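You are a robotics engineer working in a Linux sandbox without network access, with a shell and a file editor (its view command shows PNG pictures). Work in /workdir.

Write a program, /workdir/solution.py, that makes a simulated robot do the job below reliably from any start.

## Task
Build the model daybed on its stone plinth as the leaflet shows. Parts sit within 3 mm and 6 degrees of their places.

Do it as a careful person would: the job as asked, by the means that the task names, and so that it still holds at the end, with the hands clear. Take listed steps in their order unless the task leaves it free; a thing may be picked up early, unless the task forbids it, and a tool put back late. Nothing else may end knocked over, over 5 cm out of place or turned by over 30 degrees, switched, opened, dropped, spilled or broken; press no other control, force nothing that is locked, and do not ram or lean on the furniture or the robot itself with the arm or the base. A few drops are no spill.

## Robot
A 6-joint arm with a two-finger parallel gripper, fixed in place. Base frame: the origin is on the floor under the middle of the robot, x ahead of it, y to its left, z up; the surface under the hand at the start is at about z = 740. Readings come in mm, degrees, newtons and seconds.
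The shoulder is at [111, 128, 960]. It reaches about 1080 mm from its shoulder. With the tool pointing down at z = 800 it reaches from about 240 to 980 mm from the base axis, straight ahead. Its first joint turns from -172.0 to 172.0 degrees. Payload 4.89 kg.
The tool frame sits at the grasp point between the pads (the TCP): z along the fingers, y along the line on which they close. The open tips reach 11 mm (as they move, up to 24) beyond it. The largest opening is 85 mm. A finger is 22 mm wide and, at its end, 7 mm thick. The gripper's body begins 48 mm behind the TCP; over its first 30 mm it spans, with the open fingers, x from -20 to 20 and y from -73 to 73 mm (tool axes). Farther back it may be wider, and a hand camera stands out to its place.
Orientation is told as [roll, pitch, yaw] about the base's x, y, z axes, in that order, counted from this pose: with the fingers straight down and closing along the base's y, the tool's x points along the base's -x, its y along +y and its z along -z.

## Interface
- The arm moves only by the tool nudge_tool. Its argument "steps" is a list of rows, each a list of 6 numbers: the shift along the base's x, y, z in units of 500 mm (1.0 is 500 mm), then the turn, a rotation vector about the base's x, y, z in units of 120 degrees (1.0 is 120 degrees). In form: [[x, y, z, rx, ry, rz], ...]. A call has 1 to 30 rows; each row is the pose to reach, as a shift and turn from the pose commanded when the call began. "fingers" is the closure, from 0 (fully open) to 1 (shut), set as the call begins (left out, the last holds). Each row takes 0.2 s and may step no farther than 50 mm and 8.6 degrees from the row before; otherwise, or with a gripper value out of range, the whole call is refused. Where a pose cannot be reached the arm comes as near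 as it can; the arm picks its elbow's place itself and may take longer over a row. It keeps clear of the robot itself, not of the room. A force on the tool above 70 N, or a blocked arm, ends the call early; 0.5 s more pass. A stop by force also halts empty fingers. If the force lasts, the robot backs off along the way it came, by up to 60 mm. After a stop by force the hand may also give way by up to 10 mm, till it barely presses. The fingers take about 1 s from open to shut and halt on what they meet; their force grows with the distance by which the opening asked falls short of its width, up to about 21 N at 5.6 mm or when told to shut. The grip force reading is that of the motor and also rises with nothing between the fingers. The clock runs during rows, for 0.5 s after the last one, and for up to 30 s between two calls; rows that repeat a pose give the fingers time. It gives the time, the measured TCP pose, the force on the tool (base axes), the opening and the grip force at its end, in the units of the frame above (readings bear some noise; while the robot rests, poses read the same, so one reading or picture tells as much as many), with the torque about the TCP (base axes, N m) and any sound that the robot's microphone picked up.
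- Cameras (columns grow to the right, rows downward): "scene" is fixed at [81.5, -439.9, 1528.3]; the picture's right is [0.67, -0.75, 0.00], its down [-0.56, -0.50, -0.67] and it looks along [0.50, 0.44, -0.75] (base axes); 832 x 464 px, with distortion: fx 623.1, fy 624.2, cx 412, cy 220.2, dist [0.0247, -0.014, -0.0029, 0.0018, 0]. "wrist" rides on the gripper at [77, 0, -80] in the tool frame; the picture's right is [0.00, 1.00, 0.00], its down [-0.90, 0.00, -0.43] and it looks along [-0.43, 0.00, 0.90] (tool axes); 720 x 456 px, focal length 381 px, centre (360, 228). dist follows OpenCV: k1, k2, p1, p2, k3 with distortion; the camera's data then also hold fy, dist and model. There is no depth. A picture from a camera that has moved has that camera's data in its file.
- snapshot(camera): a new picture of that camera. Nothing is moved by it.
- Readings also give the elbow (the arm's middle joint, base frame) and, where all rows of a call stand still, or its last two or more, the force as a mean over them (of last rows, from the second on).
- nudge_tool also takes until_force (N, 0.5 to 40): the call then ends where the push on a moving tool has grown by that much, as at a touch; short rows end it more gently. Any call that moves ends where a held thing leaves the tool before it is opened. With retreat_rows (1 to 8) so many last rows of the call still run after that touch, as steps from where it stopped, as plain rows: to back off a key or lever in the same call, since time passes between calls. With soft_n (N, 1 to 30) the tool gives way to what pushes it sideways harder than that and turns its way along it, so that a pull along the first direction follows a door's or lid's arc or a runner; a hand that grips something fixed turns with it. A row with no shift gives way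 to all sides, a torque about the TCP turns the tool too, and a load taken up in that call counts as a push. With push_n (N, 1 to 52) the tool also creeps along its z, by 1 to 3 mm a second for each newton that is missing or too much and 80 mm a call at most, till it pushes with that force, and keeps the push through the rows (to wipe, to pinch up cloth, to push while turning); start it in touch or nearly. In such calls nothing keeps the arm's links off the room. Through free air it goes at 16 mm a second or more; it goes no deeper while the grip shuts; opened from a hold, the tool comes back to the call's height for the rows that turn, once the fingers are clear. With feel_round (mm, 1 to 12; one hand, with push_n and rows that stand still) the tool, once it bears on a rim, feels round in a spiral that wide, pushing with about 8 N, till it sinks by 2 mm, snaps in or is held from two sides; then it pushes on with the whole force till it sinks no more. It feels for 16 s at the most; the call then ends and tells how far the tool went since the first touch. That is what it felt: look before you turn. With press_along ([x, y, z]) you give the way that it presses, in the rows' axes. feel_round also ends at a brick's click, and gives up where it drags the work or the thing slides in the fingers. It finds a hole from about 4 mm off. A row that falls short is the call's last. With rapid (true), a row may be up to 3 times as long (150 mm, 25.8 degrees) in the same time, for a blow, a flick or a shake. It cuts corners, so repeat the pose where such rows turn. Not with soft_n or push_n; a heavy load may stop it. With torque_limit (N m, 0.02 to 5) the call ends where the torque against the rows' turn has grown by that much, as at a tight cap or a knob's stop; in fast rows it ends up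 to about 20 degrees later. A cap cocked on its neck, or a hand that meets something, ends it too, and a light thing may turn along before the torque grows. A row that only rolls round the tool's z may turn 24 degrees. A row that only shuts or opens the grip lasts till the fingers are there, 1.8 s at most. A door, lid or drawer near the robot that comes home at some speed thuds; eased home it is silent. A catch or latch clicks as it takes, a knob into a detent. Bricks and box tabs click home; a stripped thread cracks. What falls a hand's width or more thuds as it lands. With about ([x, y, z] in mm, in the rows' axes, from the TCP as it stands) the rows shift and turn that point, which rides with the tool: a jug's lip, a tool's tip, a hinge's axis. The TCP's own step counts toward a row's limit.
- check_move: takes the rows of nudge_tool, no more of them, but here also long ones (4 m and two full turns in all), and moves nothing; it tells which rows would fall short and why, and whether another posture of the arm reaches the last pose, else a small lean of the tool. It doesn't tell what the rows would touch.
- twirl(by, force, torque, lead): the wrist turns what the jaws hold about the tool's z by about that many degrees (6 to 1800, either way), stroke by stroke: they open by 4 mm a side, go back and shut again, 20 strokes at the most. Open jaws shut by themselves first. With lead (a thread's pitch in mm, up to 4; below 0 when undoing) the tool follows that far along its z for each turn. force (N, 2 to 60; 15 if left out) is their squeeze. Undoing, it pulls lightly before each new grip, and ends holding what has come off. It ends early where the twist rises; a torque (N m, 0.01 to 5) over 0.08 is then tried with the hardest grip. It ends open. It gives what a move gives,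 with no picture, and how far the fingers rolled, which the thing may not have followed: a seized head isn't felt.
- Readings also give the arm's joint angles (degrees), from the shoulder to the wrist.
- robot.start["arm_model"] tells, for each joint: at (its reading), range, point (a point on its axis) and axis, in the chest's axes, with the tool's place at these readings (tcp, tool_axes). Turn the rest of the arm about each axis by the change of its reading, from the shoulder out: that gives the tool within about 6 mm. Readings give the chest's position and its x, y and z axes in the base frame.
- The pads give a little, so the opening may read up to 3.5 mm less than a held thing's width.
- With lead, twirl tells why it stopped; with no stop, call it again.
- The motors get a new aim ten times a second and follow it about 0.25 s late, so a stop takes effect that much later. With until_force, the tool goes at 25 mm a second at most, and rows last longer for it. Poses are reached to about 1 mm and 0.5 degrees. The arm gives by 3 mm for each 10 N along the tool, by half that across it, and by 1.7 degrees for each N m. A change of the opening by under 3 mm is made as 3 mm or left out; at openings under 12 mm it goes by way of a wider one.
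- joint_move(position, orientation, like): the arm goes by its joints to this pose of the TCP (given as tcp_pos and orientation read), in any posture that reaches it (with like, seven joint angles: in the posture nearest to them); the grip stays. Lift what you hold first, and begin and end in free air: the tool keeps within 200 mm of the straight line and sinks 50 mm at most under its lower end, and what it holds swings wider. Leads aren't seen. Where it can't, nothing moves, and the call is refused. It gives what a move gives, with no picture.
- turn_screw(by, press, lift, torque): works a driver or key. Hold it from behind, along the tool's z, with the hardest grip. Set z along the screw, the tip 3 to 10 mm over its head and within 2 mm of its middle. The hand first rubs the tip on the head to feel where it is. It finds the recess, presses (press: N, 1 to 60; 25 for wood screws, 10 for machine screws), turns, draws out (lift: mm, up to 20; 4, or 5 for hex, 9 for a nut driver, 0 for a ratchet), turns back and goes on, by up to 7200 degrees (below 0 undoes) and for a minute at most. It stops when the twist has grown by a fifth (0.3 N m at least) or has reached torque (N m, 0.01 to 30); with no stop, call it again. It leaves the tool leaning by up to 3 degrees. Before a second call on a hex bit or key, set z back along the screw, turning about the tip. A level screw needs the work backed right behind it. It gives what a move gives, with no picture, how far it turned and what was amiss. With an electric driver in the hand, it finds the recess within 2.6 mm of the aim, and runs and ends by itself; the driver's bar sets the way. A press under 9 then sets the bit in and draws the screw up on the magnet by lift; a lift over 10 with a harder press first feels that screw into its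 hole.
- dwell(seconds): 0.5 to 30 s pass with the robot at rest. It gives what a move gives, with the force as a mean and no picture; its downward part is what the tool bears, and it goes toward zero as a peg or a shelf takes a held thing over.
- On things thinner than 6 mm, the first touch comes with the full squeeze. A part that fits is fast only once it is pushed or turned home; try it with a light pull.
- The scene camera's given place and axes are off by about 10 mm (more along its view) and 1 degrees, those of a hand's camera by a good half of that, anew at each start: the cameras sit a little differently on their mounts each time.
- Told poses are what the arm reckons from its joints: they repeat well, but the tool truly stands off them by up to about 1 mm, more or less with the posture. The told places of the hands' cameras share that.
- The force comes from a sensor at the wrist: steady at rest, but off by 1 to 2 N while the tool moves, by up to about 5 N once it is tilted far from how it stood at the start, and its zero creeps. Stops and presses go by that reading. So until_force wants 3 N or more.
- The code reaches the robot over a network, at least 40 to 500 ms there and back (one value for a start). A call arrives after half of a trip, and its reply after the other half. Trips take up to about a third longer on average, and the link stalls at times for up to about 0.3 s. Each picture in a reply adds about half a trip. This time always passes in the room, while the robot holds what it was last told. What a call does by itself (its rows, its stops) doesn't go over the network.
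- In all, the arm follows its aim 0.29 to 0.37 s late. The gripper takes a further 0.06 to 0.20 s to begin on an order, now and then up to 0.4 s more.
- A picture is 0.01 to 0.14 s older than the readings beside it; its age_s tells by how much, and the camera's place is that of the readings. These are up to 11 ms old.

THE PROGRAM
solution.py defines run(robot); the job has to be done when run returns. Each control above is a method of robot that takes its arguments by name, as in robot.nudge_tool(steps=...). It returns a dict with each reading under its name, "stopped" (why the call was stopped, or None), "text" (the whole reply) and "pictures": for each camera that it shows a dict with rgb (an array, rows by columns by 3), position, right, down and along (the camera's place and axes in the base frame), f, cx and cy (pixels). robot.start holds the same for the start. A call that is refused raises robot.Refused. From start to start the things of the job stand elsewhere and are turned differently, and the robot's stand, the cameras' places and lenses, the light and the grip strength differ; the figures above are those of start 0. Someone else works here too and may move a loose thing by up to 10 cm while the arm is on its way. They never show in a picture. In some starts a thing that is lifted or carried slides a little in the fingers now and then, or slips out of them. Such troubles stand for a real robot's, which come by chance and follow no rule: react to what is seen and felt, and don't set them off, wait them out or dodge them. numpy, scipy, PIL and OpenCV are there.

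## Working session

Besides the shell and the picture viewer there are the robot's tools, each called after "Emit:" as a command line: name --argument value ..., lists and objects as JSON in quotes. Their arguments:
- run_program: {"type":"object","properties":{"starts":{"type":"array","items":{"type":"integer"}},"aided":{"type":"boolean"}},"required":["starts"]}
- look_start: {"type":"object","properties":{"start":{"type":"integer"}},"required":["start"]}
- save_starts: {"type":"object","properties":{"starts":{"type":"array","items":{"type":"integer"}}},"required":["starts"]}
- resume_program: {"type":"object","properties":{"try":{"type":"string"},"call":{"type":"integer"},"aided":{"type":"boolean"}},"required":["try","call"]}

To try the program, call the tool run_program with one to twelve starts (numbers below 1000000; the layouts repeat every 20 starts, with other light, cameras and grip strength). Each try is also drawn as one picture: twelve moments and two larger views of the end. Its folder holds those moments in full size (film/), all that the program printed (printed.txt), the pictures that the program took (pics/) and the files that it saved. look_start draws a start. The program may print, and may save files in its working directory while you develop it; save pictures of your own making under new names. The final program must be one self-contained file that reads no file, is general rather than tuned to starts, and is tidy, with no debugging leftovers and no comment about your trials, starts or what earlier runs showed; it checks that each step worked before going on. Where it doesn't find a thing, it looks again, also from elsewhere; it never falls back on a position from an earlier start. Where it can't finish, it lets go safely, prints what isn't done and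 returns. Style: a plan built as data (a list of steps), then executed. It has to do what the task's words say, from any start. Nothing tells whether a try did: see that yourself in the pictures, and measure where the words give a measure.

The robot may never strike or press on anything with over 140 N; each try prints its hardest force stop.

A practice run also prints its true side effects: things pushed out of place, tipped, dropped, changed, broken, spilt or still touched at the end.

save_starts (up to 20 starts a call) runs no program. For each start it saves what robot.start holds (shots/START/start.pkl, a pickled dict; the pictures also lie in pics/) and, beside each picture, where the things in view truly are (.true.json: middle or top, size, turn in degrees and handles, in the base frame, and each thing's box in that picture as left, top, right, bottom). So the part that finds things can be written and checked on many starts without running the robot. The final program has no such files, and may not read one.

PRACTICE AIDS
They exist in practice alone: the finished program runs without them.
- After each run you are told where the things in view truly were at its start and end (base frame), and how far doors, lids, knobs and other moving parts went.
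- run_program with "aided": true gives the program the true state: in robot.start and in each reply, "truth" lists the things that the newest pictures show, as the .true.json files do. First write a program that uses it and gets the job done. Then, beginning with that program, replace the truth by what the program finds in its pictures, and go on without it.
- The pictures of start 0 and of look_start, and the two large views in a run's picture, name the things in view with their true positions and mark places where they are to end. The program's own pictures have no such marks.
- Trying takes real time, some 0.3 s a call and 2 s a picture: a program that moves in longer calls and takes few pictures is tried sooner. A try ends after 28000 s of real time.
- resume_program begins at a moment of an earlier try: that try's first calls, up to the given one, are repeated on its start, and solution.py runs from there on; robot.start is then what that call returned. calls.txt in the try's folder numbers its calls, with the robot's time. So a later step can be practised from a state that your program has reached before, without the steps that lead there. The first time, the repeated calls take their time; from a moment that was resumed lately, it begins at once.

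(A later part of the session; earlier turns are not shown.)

```bash
cd /workdir; cat src/d_vision.py src/e_arm.py
```

```text
# ---------------------------------------------------------------- the hand's shape

def tip_reach(gap):
    """How far the finger tips stand beyond the TCP at an opening."""
    return np.sqrt(57.5 ** 2 - (gap / 2 - 5.5) ** 2) - 33.0


@functools.cache
def finger_pieces(gap):
    h, e = gap / 2, tip_reach(gap)
    knuckle = (np.interp(gap, (0, 25, 55, 85), (48, 57, 58, 59.5)),
               np.interp(gap, (0, 25, 55, 85), (-61.5, -66.6, -75, -84)))

    def link(side, a, b, radius, half):
        ends = [p for end in (a, b) for p in circle(radius, *end, sides=6)]
        return Piece([(x, side * y, z) for x in both(half) for y, z in ends], PLAIN)

    pieces = []
    for side in (-1, 1):
        pieces += [box(both(11), (side * h, side * (h + 7)), (e - 38, e), colour=PLAIN),
                   box(both(9), (side * (h + 7), side * (h + 13.5)), (e - 40, e - 5), colour=PLAIN),
                   link(side, (h + 8, e - 45), (h + 24, e - 49), 7.5, 15),
                   link(side, (h + 24, e - 49), knuckle, 7.5, 15),
                   link(side, (h + 8, e - 45), (13, -80), 7.0, 19.5)]
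    return pieces


BODY = Solid([stack((oblong(22, 24), -46), (oblong(22, 44), -83), (oblong(35, 44), -96)),
              stack((circle(51), -96), (circle(51), -290)),
              box((60, 106), both(21), (-116, -70)), box((-56, 70), both(18), (-122, -78))])


@functools.cache
def hand_skin(gap, spacing=2.0):
    """Points on the hand in the tool frame, closest at the finger tips."""
    pieces = finger_pieces(gap)
    tips, links = pieces[:2] + pieces[5:7], pieces[2:5] + pieces[7:]
    return np.vstack([Solid(tips).skin(spacing), Solid(links).skin(spacing + 4),
                      BODY.skin(spacing + 8)]).astype(np.float32)


# ---------------------------------------------------------------- pictures

MOUNT = pose((77, 0, -80), turn(Z, 90) @ turn(X, -25.46))


def chroma(rgb):
    smooth = cv2.GaussianBlur(rgb.astype(np.float32), (0, 0), 0.8) + 4
    log = np.log(smooth)
    return log[..., 0] - log[..., 1], log[..., 1] - log[..., 2], smooth[..., 0]


def table_chroma(rgb):
    """The table's tint in a picture: it stands for the camera's colour cast."""
    a, b, red = chroma(rgb)
    like = (a > 0.08) & (a < 0.42) & (b > 0.18) & (b < 0.5) & (b > 0.85 * a) & (red > 60)
    return (np.median(a[like]), np.median(b[like])) if like.sum() > 2000 else (0.22, 0.32)


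def ramp(value, low, high):
    return np.clip((value - low) / (high - low), 0, 1)


class Camera:
    """What is known of the hand camera: its true seat relative to the told one, and its tint."""

    def __init__(self, tint):
        self.seat, self.tint = np.eye(4), tint


class View:
    """A picture with its place, sorted into the colours of the kit."""

    distrust = 0.5  # of an outline that has its own colour beyond it

    def __init__(self, picture, camera, gap):
        axes = np.array([picture['right'], picture['down'], picture['along']]).T
        self.told = pose(picture['position'], Rotation.from_matrix(axes).as_matrix())
        self.camera, self.gap, self.rgb = camera, gap, picture['rgb']
        self.f = picture['f']
        self.centre = np.array([picture['cx'], picture['cy']]) - 0.5
        self.size = np.array(self.rgb.shape[1::-1])
        self.smooth = cv2.GaussianBlur(self.rgb.astype(np.float32), (0, 0), 0.6)
        a, b, red = chroma(self.rgb)
        a, b = a - camera.tint[0], b - camera.tint[1]
        self.colours = cv2.merge([
            ramp(a - 0.6 * b, 0.09, 0.2) * ramp(a, -0.02, 0.05),
            ramp(0.6 * b - a, 0.14, 0.24) * ramp(b, 0.08, 0.16),
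            ramp(-a, 0.12, 0.18) * ramp(0.6 * b - a, 0.02, 0.06) * ramp(-b, 0, 0.1) * ramp(red, 25, 40),
            ramp(-a, 0.06, 0.11) * ramp(-b, 0.14, 0.2)])
        self.mask_hand()

    @property
    def place(self):
        return self.told @ self.camera.seat

    @property
    def tool(self):
        return self.told @ inverse(MOUNT)

    def crowded(self):
        """This view, for a thing that is seen against others of its colour."""
        view = copy.copy(self)
        view.distrust = 0.0
        return view

    def project(self, points):
        T = self.place
        local = (points - T[:3, 3]) @ T[:3, :3]
        depth = np.maximum(local[:, 2], 1.0)
        return local[:, :2] / depth[:, None] * self.f + self.centre, local[:, 2]

    def blot(self, image, pieces, T, margin):
        """Zeroes the image where the pieces show, and a margin (px) around."""
        for piece in pieces:
            uv, depth = self.project(carry(T, piece.corners))
            if depth.min() > 5:
                outline = cv2.convexHull(np.round(np.clip(uv, -3000, 3000) * 8).astype(np.int32))
                cv2.fillConvexPoly(image, outline, 0, shift=3)
                cv2.polylines(image, [outline], True, 0, 2 * margin, shift=3)

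    def mask_hand(self):
        free = np.pad(np.ones(self.size[::-1] - 6, np.uint8), 3)
        self.blot(free, finger_pieces(round(self.gap)), self.tool, 5)
        self.free = free > 0

    def shows(self, uv):
        u, v = np.clip(np.round(uv), 0, self.size - 1).astype(int).T
        return self.free[v, u]


# ---------------------------------------------------------------- fitting models to pictures

CHANNEL = np.array([0, 0, 1, 2, -1])


@dataclass
class Edges:
    """The edge samples of a solid that a view shows; the normals of an outline point outward."""
    points: np.ndarray
    uv: np.ndarray
    normal: np.ndarray
    outline: np.ndarray
    rim: np.ndarray
    channel: np.ndarray


def seen_edges(solid, T, view, others=(), pitch=2.5):
    eye = view.place[:3, 3]
    local_eye = carry(inverse(T), eye)
    points, tangents, rounded, rims = solid.edge_samples()
    stride = max(1, int(pitch * np.linalg.norm(local_eye - solid.middle) / view.f / solid.spacing))
    index = np.arange(0, len(points), stride)
    uv, depth = view.project(carry(T, points[index]))
    index = index[view.shows(uv) & (depth > 20)]
    across = np.cross(tangents[index], unit(local_eye - points[index]))
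    index = index[np.linalg.norm(across, axis=1) > 0.3]
    if len(index) < 4:
        return None
    index = index[~solid.hits(points[index], local_eye).any(0)]
    for other, place in others:
        if len(index):
            back = inverse(place)
            index = index[~other.hits(carry(back @ T, points[index]), carry(back, eye)).any(0)]
    if len(index) < 4:
        return None
    p = points[index]
    across = unit(np.cross(tangents[index], local_eye - p))
    ahead, behind = (solid.hits(p + s * across, local_eye, through=True) for s in (0.25, -0.25))
    outline = (ahead.any(0) != behind.any(0)) & ~rims[index]
    across[ahead.any(0) & outline] *= -1
    channel = CHANNEL[solid.colours[(ahead | behind).argmax(0)]]
    world = carry(T, p)
    uv = view.project(world)[0]
    run = unit(view.project(carry(T, p + 0.2 * tangents[index]))[0] - uv)
    normal = np.c_[-run[:, 1], run[:, 0]]
    normal *= np.sign(((view.project(carry(T, p + 0.2 * across))[0] - uv) * normal).sum(1))[:, None]
    keep = outline | ~rounded[index]
    return Edges(world[keep], uv[keep], normal[keep], outline[keep], rims[index][keep], channel[keep])


def profiles(image, edges, steps):
    grid = (edges.uv[:, None] + steps[None, :, None] * edges.normal[:, None]).astype(np.float32)
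    return cv2.remap(image, grid[..., 0], grid[..., 1], cv2.INTER_LINEAR,
                     borderMode=cv2.BORDER_REPLICATE)


def match_edges(edges, view, reach):
    """How far along its normal each sample finds an edge in the picture, and how clear that is."""
    pace = 0.5 if reach < 6 else 1.0
    pad = int(2 / pace)
    n = int(np.ceil(reach / pace))
    steps = np.arange(-n - pad, n + pad + 1) * pace
    rows = np.arange(len(edges.uv))
    shade = profiles(view.smooth, edges, steps)
    k = int(1 / pace)
    change = np.linalg.norm(shade[:, 2 * k:] - shade[:, :-2 * k], axis=2)
    change = change[:, pad - k - 1:change.shape[1] - (pad - k - 1)]
    level = np.linalg.norm(shade[:, 2 * pad:] + shade[:, :-2 * pad], axis=2) / 2
    before, here, after = change[:, :-2], change[:, 1:-1], change[:, 2:]
    contrast = here / (level + 40)
    clear = (here >= before) * (here > after) * ramp(contrast, 0.03, 0.14)
    own = profiles(view.colours, edges, steps)[rows, :, np.maximum(edges.channel, 0)]
    inside, outside = own[:, :-2 * pad], own[:, 2 * pad:]
    coloured = (edges.outline & (edges.channel >= 0))[:, None]
    if reach < 6:
        clear *= np.where(coloured, (0.25 + 0.75 * inside) * (1 - view.distrust * outside), 0.6)
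    else:
        clear *= np.where(coloured, inside * (1 - outside), 0.3 * edges.rim[:, None])
    steps = steps[pad:-pad]
    best = (clear * (1 + contrast) * np.exp(-(steps / reach) ** 2)).argmax(1)
    a, b, c = before[rows, best], here[rows, best], after[rows, best]
    found = steps[best] + pace * np.clip(0.5 * (a - c) / np.minimum(a - 2 * b + c, -1e-6), -0.5, 0.5)
    return found, clear[rows, best] * view.shows(edges.uv + found[:, None] * edges.normal)


def pull(edges, view):
    """How each sample's place along its normal changes as its point moves (px per mm)."""
    T = view.place
    local = (edges.points - T[:3, 3]) @ T[:3, :3]
    scaled = edges.normal * view.f / local[:, 2:]
    return np.c_[scaled, -(scaled * local[:, :2]).sum(1) / local[:, 2]] @ T[:3, :3].T


def solve(J, found, weight, scale, prior, wanted):
    """A robust least-squares step; the prior pulls it toward the wanted one."""
    step = np.zeros(J.shape[1])
    for width in (2.0, 1.4, 1.0, 1.0):
        w = weight / (1 + ((found - J @ step) / (width * scale)) ** 2) ** 2
        information = (J * w[:, None]).T @ J
        step = np.linalg.solve(information + prior, J.T @ (w * found) + prior @ wanted)
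    return step, information


def stiffness(shift, angle):
    """The prior for spreads along (mm) and about (degrees) the three axes."""
    return np.diag(1 / np.r_[np.ones(3) * shift, np.radians(np.ones(3) * angle)] ** 2)


FREE, UNTILTED = stiffness(15, 20), stiffness(15, (0.01, 0.01, 20))
SLIDING = stiffness((15, 15, 0.3), (0.01, 0.01, 10))
SEATED = stiffness((4, 4, 1), (1, 1, 5))
COARSE, FINE = (10, 8, 6, 4, 3), (4, 3, 2, 2)


def alone(solid):
    return [(solid, np.eye(4))]


def group_edges(group, T, view, others, pitch=2.5):
    """The edges that a view shows of solids that are fixed to one another."""
    placed = [(solid, T @ local) for solid, local in group]
    found = [seen_edges(*member, view, [*others, *(m for m in placed if m is not member)], pitch)
             for member in placed]
    found = [vars(edges).values() for edges in found if edges is not None and len(edges.uv)]
    return Edges(*map(np.concatenate, zip(*found))) if found else None


def fit(group, T, views, prior, reaches, others=()):
    """Moves a group of solids till their edges lie on those in the views."""
    anchor = T
    for reach in reaches:
        rows = []
        for view in views:
            edges = group_edges(group, T, view, others, max(2.5, 0.6 * reach))
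            if edges is not None:
                g = pull(edges, view)
                found, clear = match_edges(edges, view, reach)
                rows.append((np.c_[g, np.cross(edges.points - T[:3, 3], g)], found,
                             clear * min(1, 60 / len(clear))))
        if not rows:
            break
        J, found, weight = (np.concatenate(column) for column in zip(*rows))
        step, _ = solve(J, found, weight * 3 / reach, 0.45 * reach, prior, step_between(T, anchor))
        T = stepped(T, step)
    return T


def likeness(group, T, views, others=()):
    """How well the views bear out a pose: near 1 if its outline is found all round."""
    found, total = 0.0, 1e-6
    for view in views:
        edges = group_edges(group, T, view, others)
        if edges is not None:
            offset, clear = match_edges(edges, view, 2)
            clear = clear * ramp(-np.abs(offset), -2.0, -0.6)
            outer = edges.outline & (edges.channel >= 0)
            found += clear[outer].sum() + 0.5 * (clear[~outer] / 0.6 - 0.4).sum()
            total += outer.sum() + 0.15 * (~outer).sum()
    return found / total


def refit(group, poses, views, prior, others=()):
    """The likeliest pose near some given ones, and its likeness; a fit near the first one is favoured."""
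    tried = [fit(group, poses[0], views, prior, FINE, others)]
    tried += [fit(group, T, views, prior, COARSE + FINE, others) for T in poses]
    scores = np.array([likeness(group, T, views, others) for T in tried])
    best = np.argmax(scores + 0.03 * (np.arange(len(tried)) == 0))
    return tried[best], scores[best]


def calibrate(camera, views, plinth, reaches):
    """Fits the camera's seat and the plinth's pose together. Returns that pose and the misfit (px)."""
    prior = np.diag(np.r_[np.diag(stiffness(30, (0.3, 0.3, 30))), np.diag(stiffness(10, 2))])
    for reach in reaches:
        rows = []
        for view in views:
            edges = seen_edges(PLINTH, plinth, view)
            if edges is not None:
                C, g = view.place, pull(edges, view)
                own, local = g @ C[:3, :3], carry(inverse(C), edges.points)
                J = np.c_[g, np.cross(edges.points - plinth[:3, 3], g), -own, -np.cross(local, own)]
                rows.append((J, *match_edges(edges, view, reach)))
        J, found, weight = (np.concatenate(column) for column in zip(*rows))
        step, _ = solve(J, found, weight * 2 / reach ** 2, 0.45 * reach, prior, np.zeros(12))
        plinth = stepped(plinth, step[:6])
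        camera.seat = camera.seat @ pose(step[6:9], rotation(step[9:]))
        for view in views:
            view.mask_hand()
    return plinth, np.sqrt(np.average((found - J @ step) ** 2, weights=weight + 1e-9))


# ---------------------------------------------------------------- the arm

GIVE = 0.3  # mm that the arm gives for each newton


class Trouble(Exception):
    """Something did not go as planned; the step may be tried again."""


class Kinematics:
    """Joint angles of the arm, elbow up, for stacks of tool poses."""

    def __init__(self, start):
        model = start['arm_model']
        points = np.array(model['point']) + start['chest position']
        self.base = points[0]
        side = np.array(model['axis'][1])

        def in_plane(v):
            return np.linalg.norm(v - side * (v @ side))

        self.upper, self.fore = in_plane(points[3] - points[1]), in_plane(points[4] - points[3])
        self.offset = (points[5] - points[0]) @ side
        to_tcp = np.array(model['tcp']) + start['chest position'] - points[5]
        self.wrist, self.hand = abs(to_tcp @ model['axis'][5]), abs(to_tcp @ model['axis'][6])

    def solve(self, poses):
        """Angles (swing, shoulder, elbow, pitch, bend, roll) and the middles of the wrist's links."""
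        x, z = poses[:, :3, 0], poses[:, :3, 2]
        centre = poses[:, :3, 3] - self.hand * z
        c = centre - self.base
        flat = np.maximum(np.hypot(c[:, 0], c[:, 1]), self.offset + 1)
        swing = np.arctan2(c[:, 1], c[:, 0]) - np.arcsin(self.offset / flat)
        out = np.c_[np.cos(swing), np.sin(swing), 0 * swing]
        side = np.cross(Z, out)
        u = unit(np.cross(z, side))
        w = c - self.wrist * u
        r, h = (w * out).sum(1), w[:, 2]
        cosine = (r ** 2 + h ** 2 - self.upper ** 2 - self.fore ** 2) / (2 * self.upper * self.fore)
        elbow = np.arccos(np.clip(cosine, -1, 1))
        shoulder = np.arctan2(r, h) - np.arctan2(self.fore * np.sin(elbow),
                                                 self.upper + self.fore * np.cos(elbow))
        pitch = shoulder + elbow + np.pi / 2 - np.arctan2((u * out).sum(1), u[:, 2])
        bend = np.arccos(np.clip((z * side).sum(1), -1, 1))
        roll = np.arctan2(-(x * np.cross(z, u)).sum(1), -(x * u).sum(1))
        second = centre - self.wrist * u
        links = np.stack([centre, second, second - (self.offset - 7) * side], axis=1)
        return np.degrees(np.c_[swing, shoulder, elbow, pitch, bend, roll]), links, r

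    def reaches(self, poses, chart, spare=1.0):
        """Can the arm take these poses, clear of itself and the room? A goal wants something to spare."""
        q, links, out = self.solve(poses)
        swing, _, elbow, pitch, bend, roll = q.T
        folded = np.abs(pitch - 88)
        return ((elbow > 5 + 12 * spare) & (elbow < 156 - 6 * spare) & (out > 100 + 10 * spare)
                & (folded < 143 - 5 * spare) & (np.abs(roll) < 173 - 4 * spare) & (np.abs(swing) < 107 - 3 * spare)
                & (bend > 18 + 4 * spare) & (bend < 143 - 4 * spare - 14 * ramp(folded, 60, 110))
                & (chart.over(links, 60).min(1) > 68 + 10 * spare))


def leaning(axis):
    """The shortest turn from straight down to this tool axis."""
    normal = np.cross(-Z, axis)
    return rotation(unit(normal) * np.arctan2(np.linalg.norm(normal), -axis[2]))


def yaw_of(T):
    return bearing((leaning(T[:3, 2]).T @ T[:3, :3] @ DOWN)[:, 0])


def upright(p, yaw, tilt=0.0):
    """A tool pose whose camera looks toward the yaw; a tilt leans the fingers that way too."""
    return pose(p, turn(Z, yaw) @ turn(Y, -tilt) @ DOWN)


def straight(A, B, pace=46.0, swing=7.8):
    step = step_between(A, B)
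    n = int(np.ceil(max(np.linalg.norm(step[:3]) / pace, np.degrees(np.linalg.norm(step[3:])) / swing, 1)))
    return [stepped(A, step * (i + 1) / n) for i in range(n)]


class Arm:
    """Sends poses to the robot and keeps its last readings."""

    def __init__(self, robot):
        self.robot, self.kin = robot, Kinematics(robot.start)
        self.read(robot.start)
        self.aim, self.opening = self.pose, self.gap
        self.camera = Camera(table_chroma(robot.start['pictures']['wrist']['rgb']))
        self.biases = []

    def read(self, reply):
        self.reply, self.gap = reply, reply['finger_gap']
        self.force = np.array(reply.get('mean force', reply['force']), float)
        R = Rotation.from_euler('xyz', reply['orientation'], degrees=True).as_matrix() @ DOWN
        self.pose = pose(reply['tcp_pos'], R)

    def follow(self, poses, opening=None, **options):
        """Goes through the poses. False if a call was stopped or fell short."""
        if opening is not None:
            self.opening = float(np.clip(opening, 0, 85.3))
            options['fingers'] = 1 - self.opening / 85.3
        for first in range(0, len(poses), 30):
            batch = poses[first:first + 30]
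            steps = [step_between(self.aim, T) for T in batch]
            rows = [[*map(float, s[:3] / 500), *map(float, np.degrees(s[3:]) / 120)] for s in steps]
            self.read(self.robot.nudge_tool(steps=rows, **options))
            self.aim = batch[-1]
            distance, angle = apart(self.pose, self.aim)
            if self.reply['stopped'] or distance > 4 + GIVE * np.linalg.norm(self.force) or angle > 2:
                if 'until_force' not in options: log('  !short', distance, angle, self.reply['text'][-200:])  #DBG
                self.aim = self.pose
                return False
        return True

    def line(self, T, pace=46.0, rest=0, **options):
        return self.follow(straight(self.aim, T, pace) + [T] * rest, **options)

    def swing(self, A, B):
        """Poses on an arc round the robot from A to B; the wrist rolls the way that its joint allows."""
        rolls = self.kin.solve(np.array([A, B]))[0]
        first, last = yaw_of(A), yaw_of(B)
        last += 360 * np.round((first + np.diff(rolls[:, 0] - rolls[:, 5])[0] - last) / 360)
        lean = np.degrees(np.arccos(np.clip(A[:3, 2] @ B[:3, 2], -1, 1)))
        a, b = (np.array([np.hypot(*T[:2, 3]), bearing(T[:3, 3]), T[2, 3]]) for T in (A, B))
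        length = np.linalg.norm((b - a) * (1, np.radians(max(a[0], b[0])), 1))
        n = int(np.ceil(max(length / 46, np.hypot(last - first, 1.2 * lean) / 7.0, 1)))
        poses = []
        for t in np.arange(1, n + 1) / n:
            axis, (radius, angle, height) = unit(A[:3, 2] * (1 - t) + B[:3, 2] * t), a + t * (b - a)
            poses.append(pose(radius * heading(angle) + height * Z,
                              leaning(axis) @ turn(Z, first + t * (last - first)) @ DOWN))
        return [T for pair in zip([A] + poses, poses) for T in straight(*pair, 48, 8.3)]

    def look(self):
        """A picture from the hand. Its told place is brought into the frame of the tool's readings."""
        view = View(self.robot.snapshot(camera='wrist')['pictures']['wrist'], self.camera, self.gap)
        bias = view.tool[:3, 3] - self.pose[:3, 3]
        self.biases.append(bias)
        view.told = shifted(view.told, -(bias + np.mean(self.biases[-25:], axis=0)) / 2)
        view.mask_hand()
        return view


def aimed(point, distance, azimuth, elevation, seat=np.eye(4)):
    """The tool pose at which the camera looks at a point."""
    T = upright((0, 0, 0), azimuth, 90 - elevation - 25.46)
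    camera = T @ MOUNT @ seat
    return shifted(T, point - distance * camera[:3, 2] - camera[:3, 3])
```

```bash
cd /workdir; cat src/f_find.py
```

```text
# ---------------------------------------------------------------- finding things

# Grades of a pose's likeness, and of what edges alone tell of a part on the model.
SURE, LIKELY, FAINT = 0.7, 0.45, 0.25
TRACED, HINTED = 0.48, 0.32
rating = operator.itemgetter(1)


class Grid:
    """Square cells over a patch of the table."""

    def __init__(self, low, high, cell):
        self.low, self.cell = np.array(low[:2], float), cell
        self.shape = tuple(np.ceil((np.array(high[:2]) - self.low) / cell).astype(int)[::-1] + 1)

    def cells(self, points):
        """Rows and columns of points; those outside go to the border."""
        return tuple(np.clip((points[..., i] - self.low[i]) / self.cell + 0.5, 0, self.shape[1 - i] - 1)
                     .astype(np.intp) for i in (1, 0))

    def points(self, rows, columns, z=TABLE):
        return np.stack(np.broadcast_arrays(self.low[0] + columns * self.cell,
                                            self.low[1] + rows * self.cell, z), axis=-1)

    def warp(self, view, image, z):
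        """What a view shows at each cell, were it at this height."""
        T = inverse(view.place)
        K = np.array([[view.f, 0, view.centre[0]], [0, view.f, view.centre[1]], [0, 0, 1]])
        H = K @ np.c_[T[:3, :2] * self.cell, carry(T, np.r_[self.low, z])]
        return cv2.warpPerspective(image, H, self.shape[::-1], flags=cv2.INTER_LINEAR | cv2.WARP_INVERSE_MAP)

    def relief(self, solids):
        """The height of the solids' tops in each cell."""
        heights = np.full(self.shape, TABLE, np.float32)
        for solid, T in solids:
            for piece in solid.pieces:
                corners = carry(T, piece.corners)
                (r0, r1), (c0, c1) = self.cells(np.array([corners.min(0), corners.max(0)]))
                normals = piece.normals @ T[:3, :3].T
                offsets = piece.offsets + normals @ T[:3, 3] + 0.4 * self.cell * np.hypot(*normals[:, :2].T)
                up = np.where(np.abs(normals[:, 2]) < 1e-4, 1e-4, normals[:, 2])
                z = (offsets - self.points(*np.mgrid[r0:r1 + 1, c0:c1 + 1], 0) @ normals.T) / up
                top = np.minimum(z[..., up > 0].min(-1), corners[:, 2].max())
                patch = heights[r0:r1 + 1, c0:c1 + 1]
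                np.maximum(patch, np.where(top >= z[..., up < 0].max(-1), top, TABLE), out=patch)
        return heights


def around(centre, radius, cell):
    return Grid(centre[:2] - radius, centre[:2] + radius, cell)


def disc(radius):
    """A round kernel; the radius is in cells."""
    n = int(radius)
    return (np.hypot(*np.mgrid[-n:n + 1, -n:n + 1]) <= radius + 0.3).astype(np.uint8)


class Relief:
    """The heights of what stands on a patch of the table."""

    def __init__(self, grid, solids):
        self.grid, self.layers = grid, {0: grid.relief(solids)}

    def layer(self, margin):
        if margin not in self.layers:
            self.layers[margin] = cv2.dilate(self.layers[0], disc(margin / self.grid.cell))
        return self.layers[margin]

    def over(self, points, margin):
        """How high points are over all that stands within a margin of them."""
        return points[..., 2] - self.layer(margin)[self.grid.cells(points)]

    def headroom(self, poses, points, margin):
        """The least such height, for a body of points at each of some poses."""
        poses = np.asarray(poses, np.float32)
        return self.over(points @ poses[:, :3, :3].transpose(0, 2, 1) + poses[:, None, :3, 3], margin).min(1)

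    def tightness(self, T, points):
        """The cost of bringing a body straight down to a pose; infinite if it would touch."""
        world = carry(T, points)
        return next((cost for margin, cost in ((6, 0), (3, 0.4), (1.2, 1.2))
                     if self.over(world, margin).min() > 1.0), np.inf)


def spot_plinth(view):
    """The pose of the largest patch of stone in a view, and whether it has the plinth's size."""
    grid = Grid((-200, -900), (1000, 700), 2.5)
    stone = grid.warp(view, view.colours[..., 2] * view.free, TABLE + 14) > 0.5
    stone = cv2.morphologyEx(stone.astype(np.uint8), cv2.MORPH_OPEN, np.ones((5, 5), np.uint8))
    count, labels, stats, _ = cv2.connectedComponentsWithStats(stone)
    found = []
    for label in range(1, count):
        points = grid.points(*np.nonzero(labels == label))[:, :2].astype(np.float32)
        (x, y), size, angle = cv2.minAreaRect(points)
        share = stats[label, cv2.CC_STAT_AREA] * grid.cell ** 2 / (260 * 140)
        if share > 0.15 and max(size) < 310 and min(size) < 190 and 250 < np.hypot(x, y) < 950:
            whole = abs(max(size) - 262) < 22 and abs(min(size) - 142) < 18
            found.append((share, pose((x, y, TABLE), turn(Z, angle + 90 * (size[1] > size[0]))), whole))
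    return max(found, key=lambda f: f[0])[1:] if found else (None, False)


def by_veins(plinth, views):
    """The plinth's pose, turned so that x points to its more veined half."""
    grid, veins = Grid((-50, -55), (50, 55), 1.0), 0.0
    points = carry(plinth, grid.points(*np.indices(grid.shape), 16)).reshape(-1, 3)
    for view in views:
        uv = view.project(points)[0]
        shade = np.log(ndimage.map_coordinates(view.smooth[..., 0], uv.T[::-1], order=1) + 5).reshape(grid.shape)
        shown = ndimage.minimum_filter(view.shows(uv).reshape(grid.shape), 15)
        veins = veins + shown * (ndimage.gaussian_filter(shade, 1) - ndimage.gaussian_filter(shade, 3))
    behind, ahead = (half.mean() for half in np.array_split(np.abs(veins), 2, axis=1))
    if DEBUG: print('veins', round(ahead / behind, 2))  #DBG
    return plinth @ pose(R=turn(Z, 180 * (behind > ahead)))


class Hull:
    """Where a set of views shows red or yellow that no known thing accounts for."""

    def __init__(self, views, known):
        self.views = views
        self.images = [np.dstack([v.colours[..., :2], v.free]) * v.free[..., None] for v in views]
        for solid, T in known:
            self.explain(solid, T)

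    def explain(self, solid, T):
        for view, image in zip(self.views, self.images):
            view.blot(image, solid.pieces, T, 2)

    def slice(self, grid, z, fewest=2):
        """Red and yellow at a height: near 1 where all views agree."""
        total = sum(grid.warp(view, image, z) for view, image in zip(self.views, self.images))
        return (total[..., :2] / np.maximum(total[..., 2:], fewest - 0.1)) ** 3


def outline_kernels(solid, R, cell):
    """For each colour, a kernel that answers to the solid's outline as seen from above."""
    grid = around(np.zeros(2), cell * np.ceil((solid.radius + 10) / cell), cell / 2)
    T = resting(solid, R, (0, 0))
    channels = CHANNEL[solid.colours]
    masks = {c: grid.relief([(Solid([p for p, k in zip(solid.pieces, channels) if k == c]), T)]) > TABLE + 1
             for c in set(channels)}
    whole = np.any(list(masks.values()), axis=0).astype(np.uint8)
    ring = cv2.dilate(whole, disc(7 / grid.cell)) - cv2.dilate(whole, disc(1.5 / grid.cell))
    return {c: np.float32(mask / whole.sum() - 0.7 * ring / ring.sum()) for c, mask in masks.items()}


def guesses(kind, hull, grid, allowed):
    """Rough poses of a kind's parts, the likeliest first, grouped by the place that they account for."""
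    solid, peaks = kind.solid, []
    for R in kind.rests:
        z = TABLE + min(0.7 * np.ptp(solid.corners @ R[2]), 30)
        colours = np.maximum(hull.slice(grid, z), hull.slice(grid, z + 9)) * allowed[..., None]
        kernels = outline_kernels(solid, R, grid.cell)
        size = len(next(iter(kernels.values())))
        reach = np.hypot(*np.ptp(solid.corners @ R[:2].T, axis=0)) / 2
        yaws = np.linspace(0, 180, int(np.pi * reach / 5) + 1, endpoint=False)
        best, best_yaw = np.zeros(grid.shape, np.float32), np.zeros(grid.shape)
        for yaw in yaws:
            M = cv2.getRotationMatrix2D((size // 2,) * 2, -yaw, 1)
            score = 0
            for channel, kernel in kernels.items():
                kernel = cv2.blur(cv2.warpAffine(kernel, M, (size, size)), (2, 2))[::2, ::2] * 4
                score = score + cv2.filter2D(colours[..., channel], -1, kernel, borderType=cv2.BORDER_CONSTANT)
            best_yaw[score > best] = yaw
            best = np.maximum(best, score)
        for row, column in np.argwhere((best > 0.25) & (best >= cv2.dilate(best, disc(4)))):
            peaks.append((best[row, column], grid.points(row, column), best_yaw[row, column], R))
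    groups = []
    for score, place, yaw, R in sorted(peaks, key=lambda peak: -peak[0]):
        group = next((g for g in groups if np.linalg.norm(g[1] - place) < 18), None)
        if group is None:
            groups.append(group := (score, place, []))
        for T in (resting(solid, turn(Z, yaw + flip) @ R, place) for flip in (0, 180)):
            if score > 0.6 * group[0] and not any(same_pose(kind, T, other, 14, 12) for other in group[2]):
                group[2].append(T)
    return [poses for _, _, poses in groups]


def same_pose(kind, A, B, distance, angle):
    middle = pose(kind.solid.middle)
    return any(np.all(np.less(apart(A @ middle, twin @ middle), (distance, angle))) for twin in kind.twins(B))


def best_views(solid, T, views, count=5):
    """Views that show a solid well, from directions as different as may be."""
    points = carry(T, solid.corners)
    middle = carry(T, solid.middle)
    rated = []
    for view in views:
        sight = view.place[:3, 3] - middle
        shown = view.shows(view.project(points)[0]).mean()
        if shown > 0.3:
            rated.append((shown ** 2 / np.linalg.norm(sight), unit(sight), view))
    chosen = []
    while rated and len(chosen) < count:
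        chosen.append(max(rated, key=lambda r: r[0] * min([0.6] + [np.linalg.norm(r[1] - c[1]) for c in chosen])))
        rated = [r for r in rated if r is not chosen[-1]]
    return [view for _, _, view in chosen]


def near_by(solid, T, solids, reach=50):
    """Those of the solids that come near one."""
    points = carry(T, solid.skin(10.0))
    return [(other, place) for other, place in solids
            if other.distance(carry(inverse(place), points)).min() < reach]


@functools.cache
def filling(solid):
    """Points spread through a solid."""
    points = np.mgrid[tuple(map(slice, solid.low + 1.5, solid.high, [3] * 3))].reshape(3, -1).T
    points = points[solid.distance(points) < 0]
    return points[np.random.default_rng(0).permutation(len(points))[:400]]


def overlap(solid, T, solids):
    """The share of a solid that would be inside others."""
    points = carry(T, filling(solid))
    return sum((other.distance(carry(inverse(place), points)) < -1).mean() for other, place in solids)


def oddness(solid, T, solids):
    """What counts against a pose: that it is sunk in the table or in other things, or hangs in the air."""
    points = carry(T, solid.skin(4.0))
    over_table = points[:, 2].min() - TABLE
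    gap = min([over_table] + [other.distance(carry(inverse(place), points)).min() for other, place in solids])
    return 0.4 * ramp(-over_table, 2.5, 8) + 0.4 * ramp(overlap(solid, T, solids), 0.15, 0.3) + 0.15 * ramp(gap, 3, 8)


def tumbles(kind, T, solids):
    """Poses in which a part lies on what is under it, about where a pose has it, rolled round its length.

    Upholstery looks the same upside down, so it is only rolled as far as its side.
    """
    solid, place = kind.solid, carry(T, kind.solid.middle)
    relief = Relief(around(place, solid.radius + 10, 2.0), solids)
    lying = turn(Y, 90 * solid.lengthwise[2])
    rolls = range(0, 360, 20) if solid.colours[0] == WOOD else range(-80, 81, 20)
    for flipped, roll in itertools.product(kind.flips(T), rolls):
        lain = resting(solid, turn(Z, bearing(flipped[:3, :3] @ solid.lengthwise)) @ turn(X, roll) @ lying, place)
        yield shifted(lain, -np.percentile(relief.over(carry(lain, solid.skin(4.0)), 0), 2) * Z)


def unrest(kind, T):
    """By how many degrees a pose is tipped from the nearest way in which the part comes to rest."""
    return min(slope(twin[:3, :3] @ R[2]) for twin in kind.twins(T) for R in kind.rests)


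def pin_down(kind, poses, views, solids, thorough=False):
    """The best of some rough poses after fitting, and its likeness. Its tilt is kept if that will do."""
    solid = kind.solid
    views, others = best_views(solid, poses[0], views), near_by(solid, poses[0], solids)
    if len(views) < 2:
        return poses[0], 0.0

    def rated(T, prior, reaches):
        T = fit(alone(solid), T, views, prior, reaches, others)
        doubt = 0.04 * (prior is FREE) + kind.soft * np.interp(slope(T[:3, 2]), (0, 3, 40, 90), (0, 0.1, 0.12, 0.3))
        return T, likeness(alone(solid), T, views, others) - doubt - oddness(solid, T, others)

    def merit(pair):
        return pair[1] - 0.08 * (not kind.soft) * ramp(unrest(kind, pair[0]), 4, 12)

    def likeliest(starts):
        return sorted((rated(T, UNTILTED, COARSE) for T in starts), key=merit, reverse=True)

    kept = likeliest(poses)
    tried = [rated(kept[0][0], UNTILTED, (2, 2)), rated(poses[0], FREE, FINE)]
    if tried[0][1] > 0.12:
        tried += [rated(T, FREE, (8, 6) + FINE) for T, _ in kept[:3]]
    best, middle = max(tried, key=rating), pose(solid.middle)
    if thorough and 0.05 < best[1] < SURE:
        kept = likeliest([T @ pose(by * solid.lengthwise) for T, _ in kept[:4] for by in both(9)]
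                         + list(tumbles(kind, best[0], others)))
        best = max(best, rated(kept[0][0], UNTILTED, FINE), *(rated(T, FREE, (8, 6) + FINE) for T, _ in kept[:6]),
                   key=merit)
        for axis, angle in itertools.product(np.eye(3), both(22)):
            if FAINT < best[1] < SURE:
                T = best[0] @ middle @ pose(R=turn(axis, angle)) @ inverse(middle)
                best = max(best, rated(T, FREE, COARSE + FINE), key=merit)
    if solid.radius > 90 and FAINT < best[1] < 0.9:
        best = max(best, *(rated(best[0] @ pose(by * solid.lengthwise), UNTILTED, (6,) + FINE)
                           for by in mirrored(*range(8, 73 if thorough else 25, 8))), key=rating)
    return best


def clear_likeness(kind):
    """The likeness above which a pose is in no doubt."""
    return 0.55 if kind.soft else SURE


def search(kind, count, hull, grid, allowed, solids, rivals=()):
    """Up to so many parts of a kind, as poses with their likeness. The `rivals` are such poses known before."""
    found, groups, clear = [], guesses(kind, hull, grid, allowed)[:count + 3], clear_likeness(kind)
    for poses in groups:
        found.append(pin_down(kind, poses, hull.views, solids))
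        if DEBUG: print('   ', kind.name, len(poses), carry(found[-1][0], kind.solid.middle).round(), round(slope(found[-1][0][:3, 2])), round(found[-1][1], 2))  #DBG
        if sum(score > SURE for _, score in found) >= count:
            break
    for index in sorted(range(len(found)), key=lambda i: -found[i][1])[:count + 1]:
        if found[index][1] < clear and sum(score > clear for _, score in found) < count:
            found[index] = pin_down(kind, [found[index][0], *groups[index]], hull.views, solids, True)
            if DEBUG: print('     thorough', carry(found[index][0], kind.solid.middle).round(), round(slope(found[index][0][:3, 2])), round(found[index][1], 2))  #DBG
    chosen = []
    for T, score in sorted([*rivals, *(pair for pair in found if pair[1] > LIKELY)], key=rating, reverse=True):
        taken = [(kind.solid, other) for other, _ in chosen] + [s for s in solids if s[0].colours[0] != PLAIN]
        if overlap(kind.solid, T, taken) < 0.2:
            chosen.append((T, score))
    return chosen[:count]


def stray_edges(views, known, grid, heights):
    """By direction, height and cell: how clearly (0 to 255) the views show an edge that is no known thing's."""
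    fine = Grid(grid.low, grid.low + (np.array(grid.shape[::-1]) - 1) * grid.cell, grid.cell / 2)
    field = np.zeros((8, len(heights), *grid.shape), np.float32)
    for view in views:
        free, edges = view.free.astype(np.float32), group_edges(known, np.eye(4), view, (), 0.0)
        for uv, normal in zip(edges.uv, edges.normal) if edges else ():
            run = 2 * np.array([-normal[1], normal[0]])
            cv2.line(free, *(np.round(8 * (uv + s * run)).astype(int) for s in (-1, 1)), 0, 3, shift=3)
        for level, z in enumerate(heights):
            image = fine.warp(view, view.smooth, z)
            gx, gy = (cv2.Sobel(image, -1, *order, scale=0.25) for order in ((1, 0), (0, 1)))
            cosine, sine, power = ((a * b).sum(2) for a, b in ((gx - gy, gx + gy), (2 * gx, gy), (gx, gx)))
            power += (gy * gy).sum(2) + 1e-3
            clear = ramp(np.sqrt(power) / (np.linalg.norm(image, axis=2) + 40), 0.04, 0.14) * fine.warp(view, free, z)
            for k in range(8):
                along_it = ramp(-(cosine * np.cos(k * np.pi / 4) + sine * np.sin(k * np.pi / 4)) / power, 0.65, 0.9)
                field[k, level] += cv2.dilate(np.float32(clear * along_it), np.ones((2, 2)))[::2, ::2]
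    return (field * 255 / len(views)).astype(np.uint8)


def upper_edges(solid, R, count=48):
    """Points, told from its middle, and directions of those edges of a solid so turned that show from above."""
    points, tangents, rounded, _ = solid.edge_samples()
    shown = sum(~solid.hits(points, (1000 * Z + 250 * heading(a)) @ R).any(0) for a in range(45, 360, 90))
    upper = (shown >= 3) & (np.abs(tangents @ R[2]) < 0.7)
    index = np.flatnonzero(upper & ~rounded if (upper & ~rounded).sum() > count / 2 else upper)
    index = index[np.linspace(0, len(index) - 1, count).astype(int)]
    return (points[index] - solid.middle) @ R.T, tangents[index] @ R.T


def comb(kind, views, known, plinth):
    """The likeliest pose of a part that has fallen on the model, where only its edges tell, and its likeness."""
    solid, corners, cells = kind.solid, carry(plinth, PLINTH.corners), np.array([4.0, 2.0, 2.0])
    margin = np.ceil(np.array([20, solid.radius, solid.radius]) / cells).astype(int)
    grid = Grid(corners.min(0) - solid.radius - 10, corners.max(0) + solid.radius + 10, cells[1])
    top = max(carry(T, other.corners)[:, 2].max() for other, T in known)
    heights = np.arange(TABLE, top + 45, cells[0])
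    field, peaks = stray_edges(views, known, grid, heights), []
    for rest, tip in itertools.product(kind.rests, mirrored(0, 14, 28) if kind.soft else mirrored(0, 10)):
        R = turn(Y, tip) @ rest
        points, tangents = upper_edges(solid, R)
        for yaw in np.linspace(0, 360, int(np.pi * solid.radius / 2), endpoint=False):
            S = turn(Z, yaw)
            firsts = margin + np.clip(np.round((points @ S.T)[:, ::-1] / cells).astype(int), -margin, margin)
            score = np.zeros(field.shape[1:] - 2 * margin, np.uint16)
            for k, first in zip(np.round(bearing(S @ tangents.T) / 22.5).astype(int) % 8, firsts):
                score += field[k][tuple(map(slice, first, first + score.shape))]
            level, row, column = np.unravel_index(score.argmax(), score.shape) + margin
            T = pose(grid.points(row, column, heights[level]), S @ R) @ pose(-solid.middle)
            peaks.append((score.max() / len(points) / 255, T))
    tried = []
    for score, T in sorted(peaks, key=lambda peak: -peak[0]):
        if len(tried) < 12 and not any(same_pose(kind, T, other, 5, 6) for other, _, _ in tried):
            fitted = fit(alone(solid), T, views, FREE, (5, 4) + FINE, known)
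            score = (score + likeness(alone(solid), fitted, views, known)) / 2 - oddness(solid, fitted, known)
            tried.append((T, fitted, score))
            if DEBUG: print('     comb', round(score, 2), carry(T, solid.middle).round(), round(bearing(T[:3, 0])), round(slope(T[:3, 2])), round(tried[-1][2], 2))  #DBG
    return max(tried, key=lambda row: row[2])[1:]


def locate_bench(views, centre):
    """The bench's pose, by a rail that stands in its holder; None if no holders bear one out."""
    hull, grid = Hull(views, []), around(centre, 520, 3.0)
    everywhere, group = np.ones(grid.shape, bool), [(solid, np.eye(4)) for solid in HOLDERS]
    best = 0.35, None
    for name, places in RACKED.items():
        kind = KINDS[name]
        for T, _ in search(replace(kind, rests=kind.rests[:1]), kind.count + 1, hull, grid, everywhere, []):
            for place, flip in itertools.product(places, (0, 180)):
                bench = pose((*T[:2, 3], TABLE + place[2, 3]), turn(Z, bearing(T[:3, 0]) + flip)) @ inverse(place)
                if (centre - bench[:3, 3]) @ bench[:3, 1] < -100:
                    bench = fit(group, bench, views, SLIDING, (5,) + FINE)
                    best = max(best, (likeness(group, bench, views), bench), key=lambda pair: pair[0])
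                    if DEBUG: print('bench', name, bench[:3, 3].round(), round(likeness(group, bench, views), 2))  #DBG
        if best[0] > SURE:
            break
    return best[1]


def find_leaflets(views, bench):
    """The leaflets at the back of the bench, by their pale lower edges."""
    corners = carry(bench, BENCH)
    grid = Grid(corners.min(0) - 200, corners.max(0) + 200, 3.0)
    seen = sum(grid.warp(v, np.dstack([v.colours[..., 3] * v.free, v.free]), TABLE + 2) for v in views)
    pale = (seen[..., 0] + 0.05) / (seen[..., 1] + 0.1)
    edge, side = np.linspace(-204, 204, 24), np.linspace(6, 60, 8)
    inner, outer = (np.array([(x, -5 * s, 0) for x in edge]
                             + [(k * (210 + 6 * s), y, 0) for k in (-1, 1) for y in side]) for s in (-1, 1))
    found = []
    for xs in (np.arange(-200, 200, 4), np.arange(600, 850, 4)):
        places = carry(bench, np.array([(x, y, 0) for x in xs for y in np.arange(-20, 120, 4)]))
        rated = []
        for yaw in range(-20, 21, 2):
            R = bench[:3, :3] @ turn(Z, yaw)
            score = (pale[grid.cells(places[:, None] + inner @ R.T)]
                     - pale[grid.cells(places[:, None] + outer @ R.T)]).mean(1)
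            rated.append((score.max(), pose(places[score.argmax()], R)))
        score, T = max(rated, key=lambda pair: pair[0])
        if DEBUG: print('leaflet', round(score, 2), carry(inverse(bench), T[:3, 3]).round(), round(bearing((inverse(bench) @ T)[:3, 0])))  #DBG
        if score > 0.12:
            found.append((LEAFLET, T))
    return found


DEBUG = False  #DBG
```

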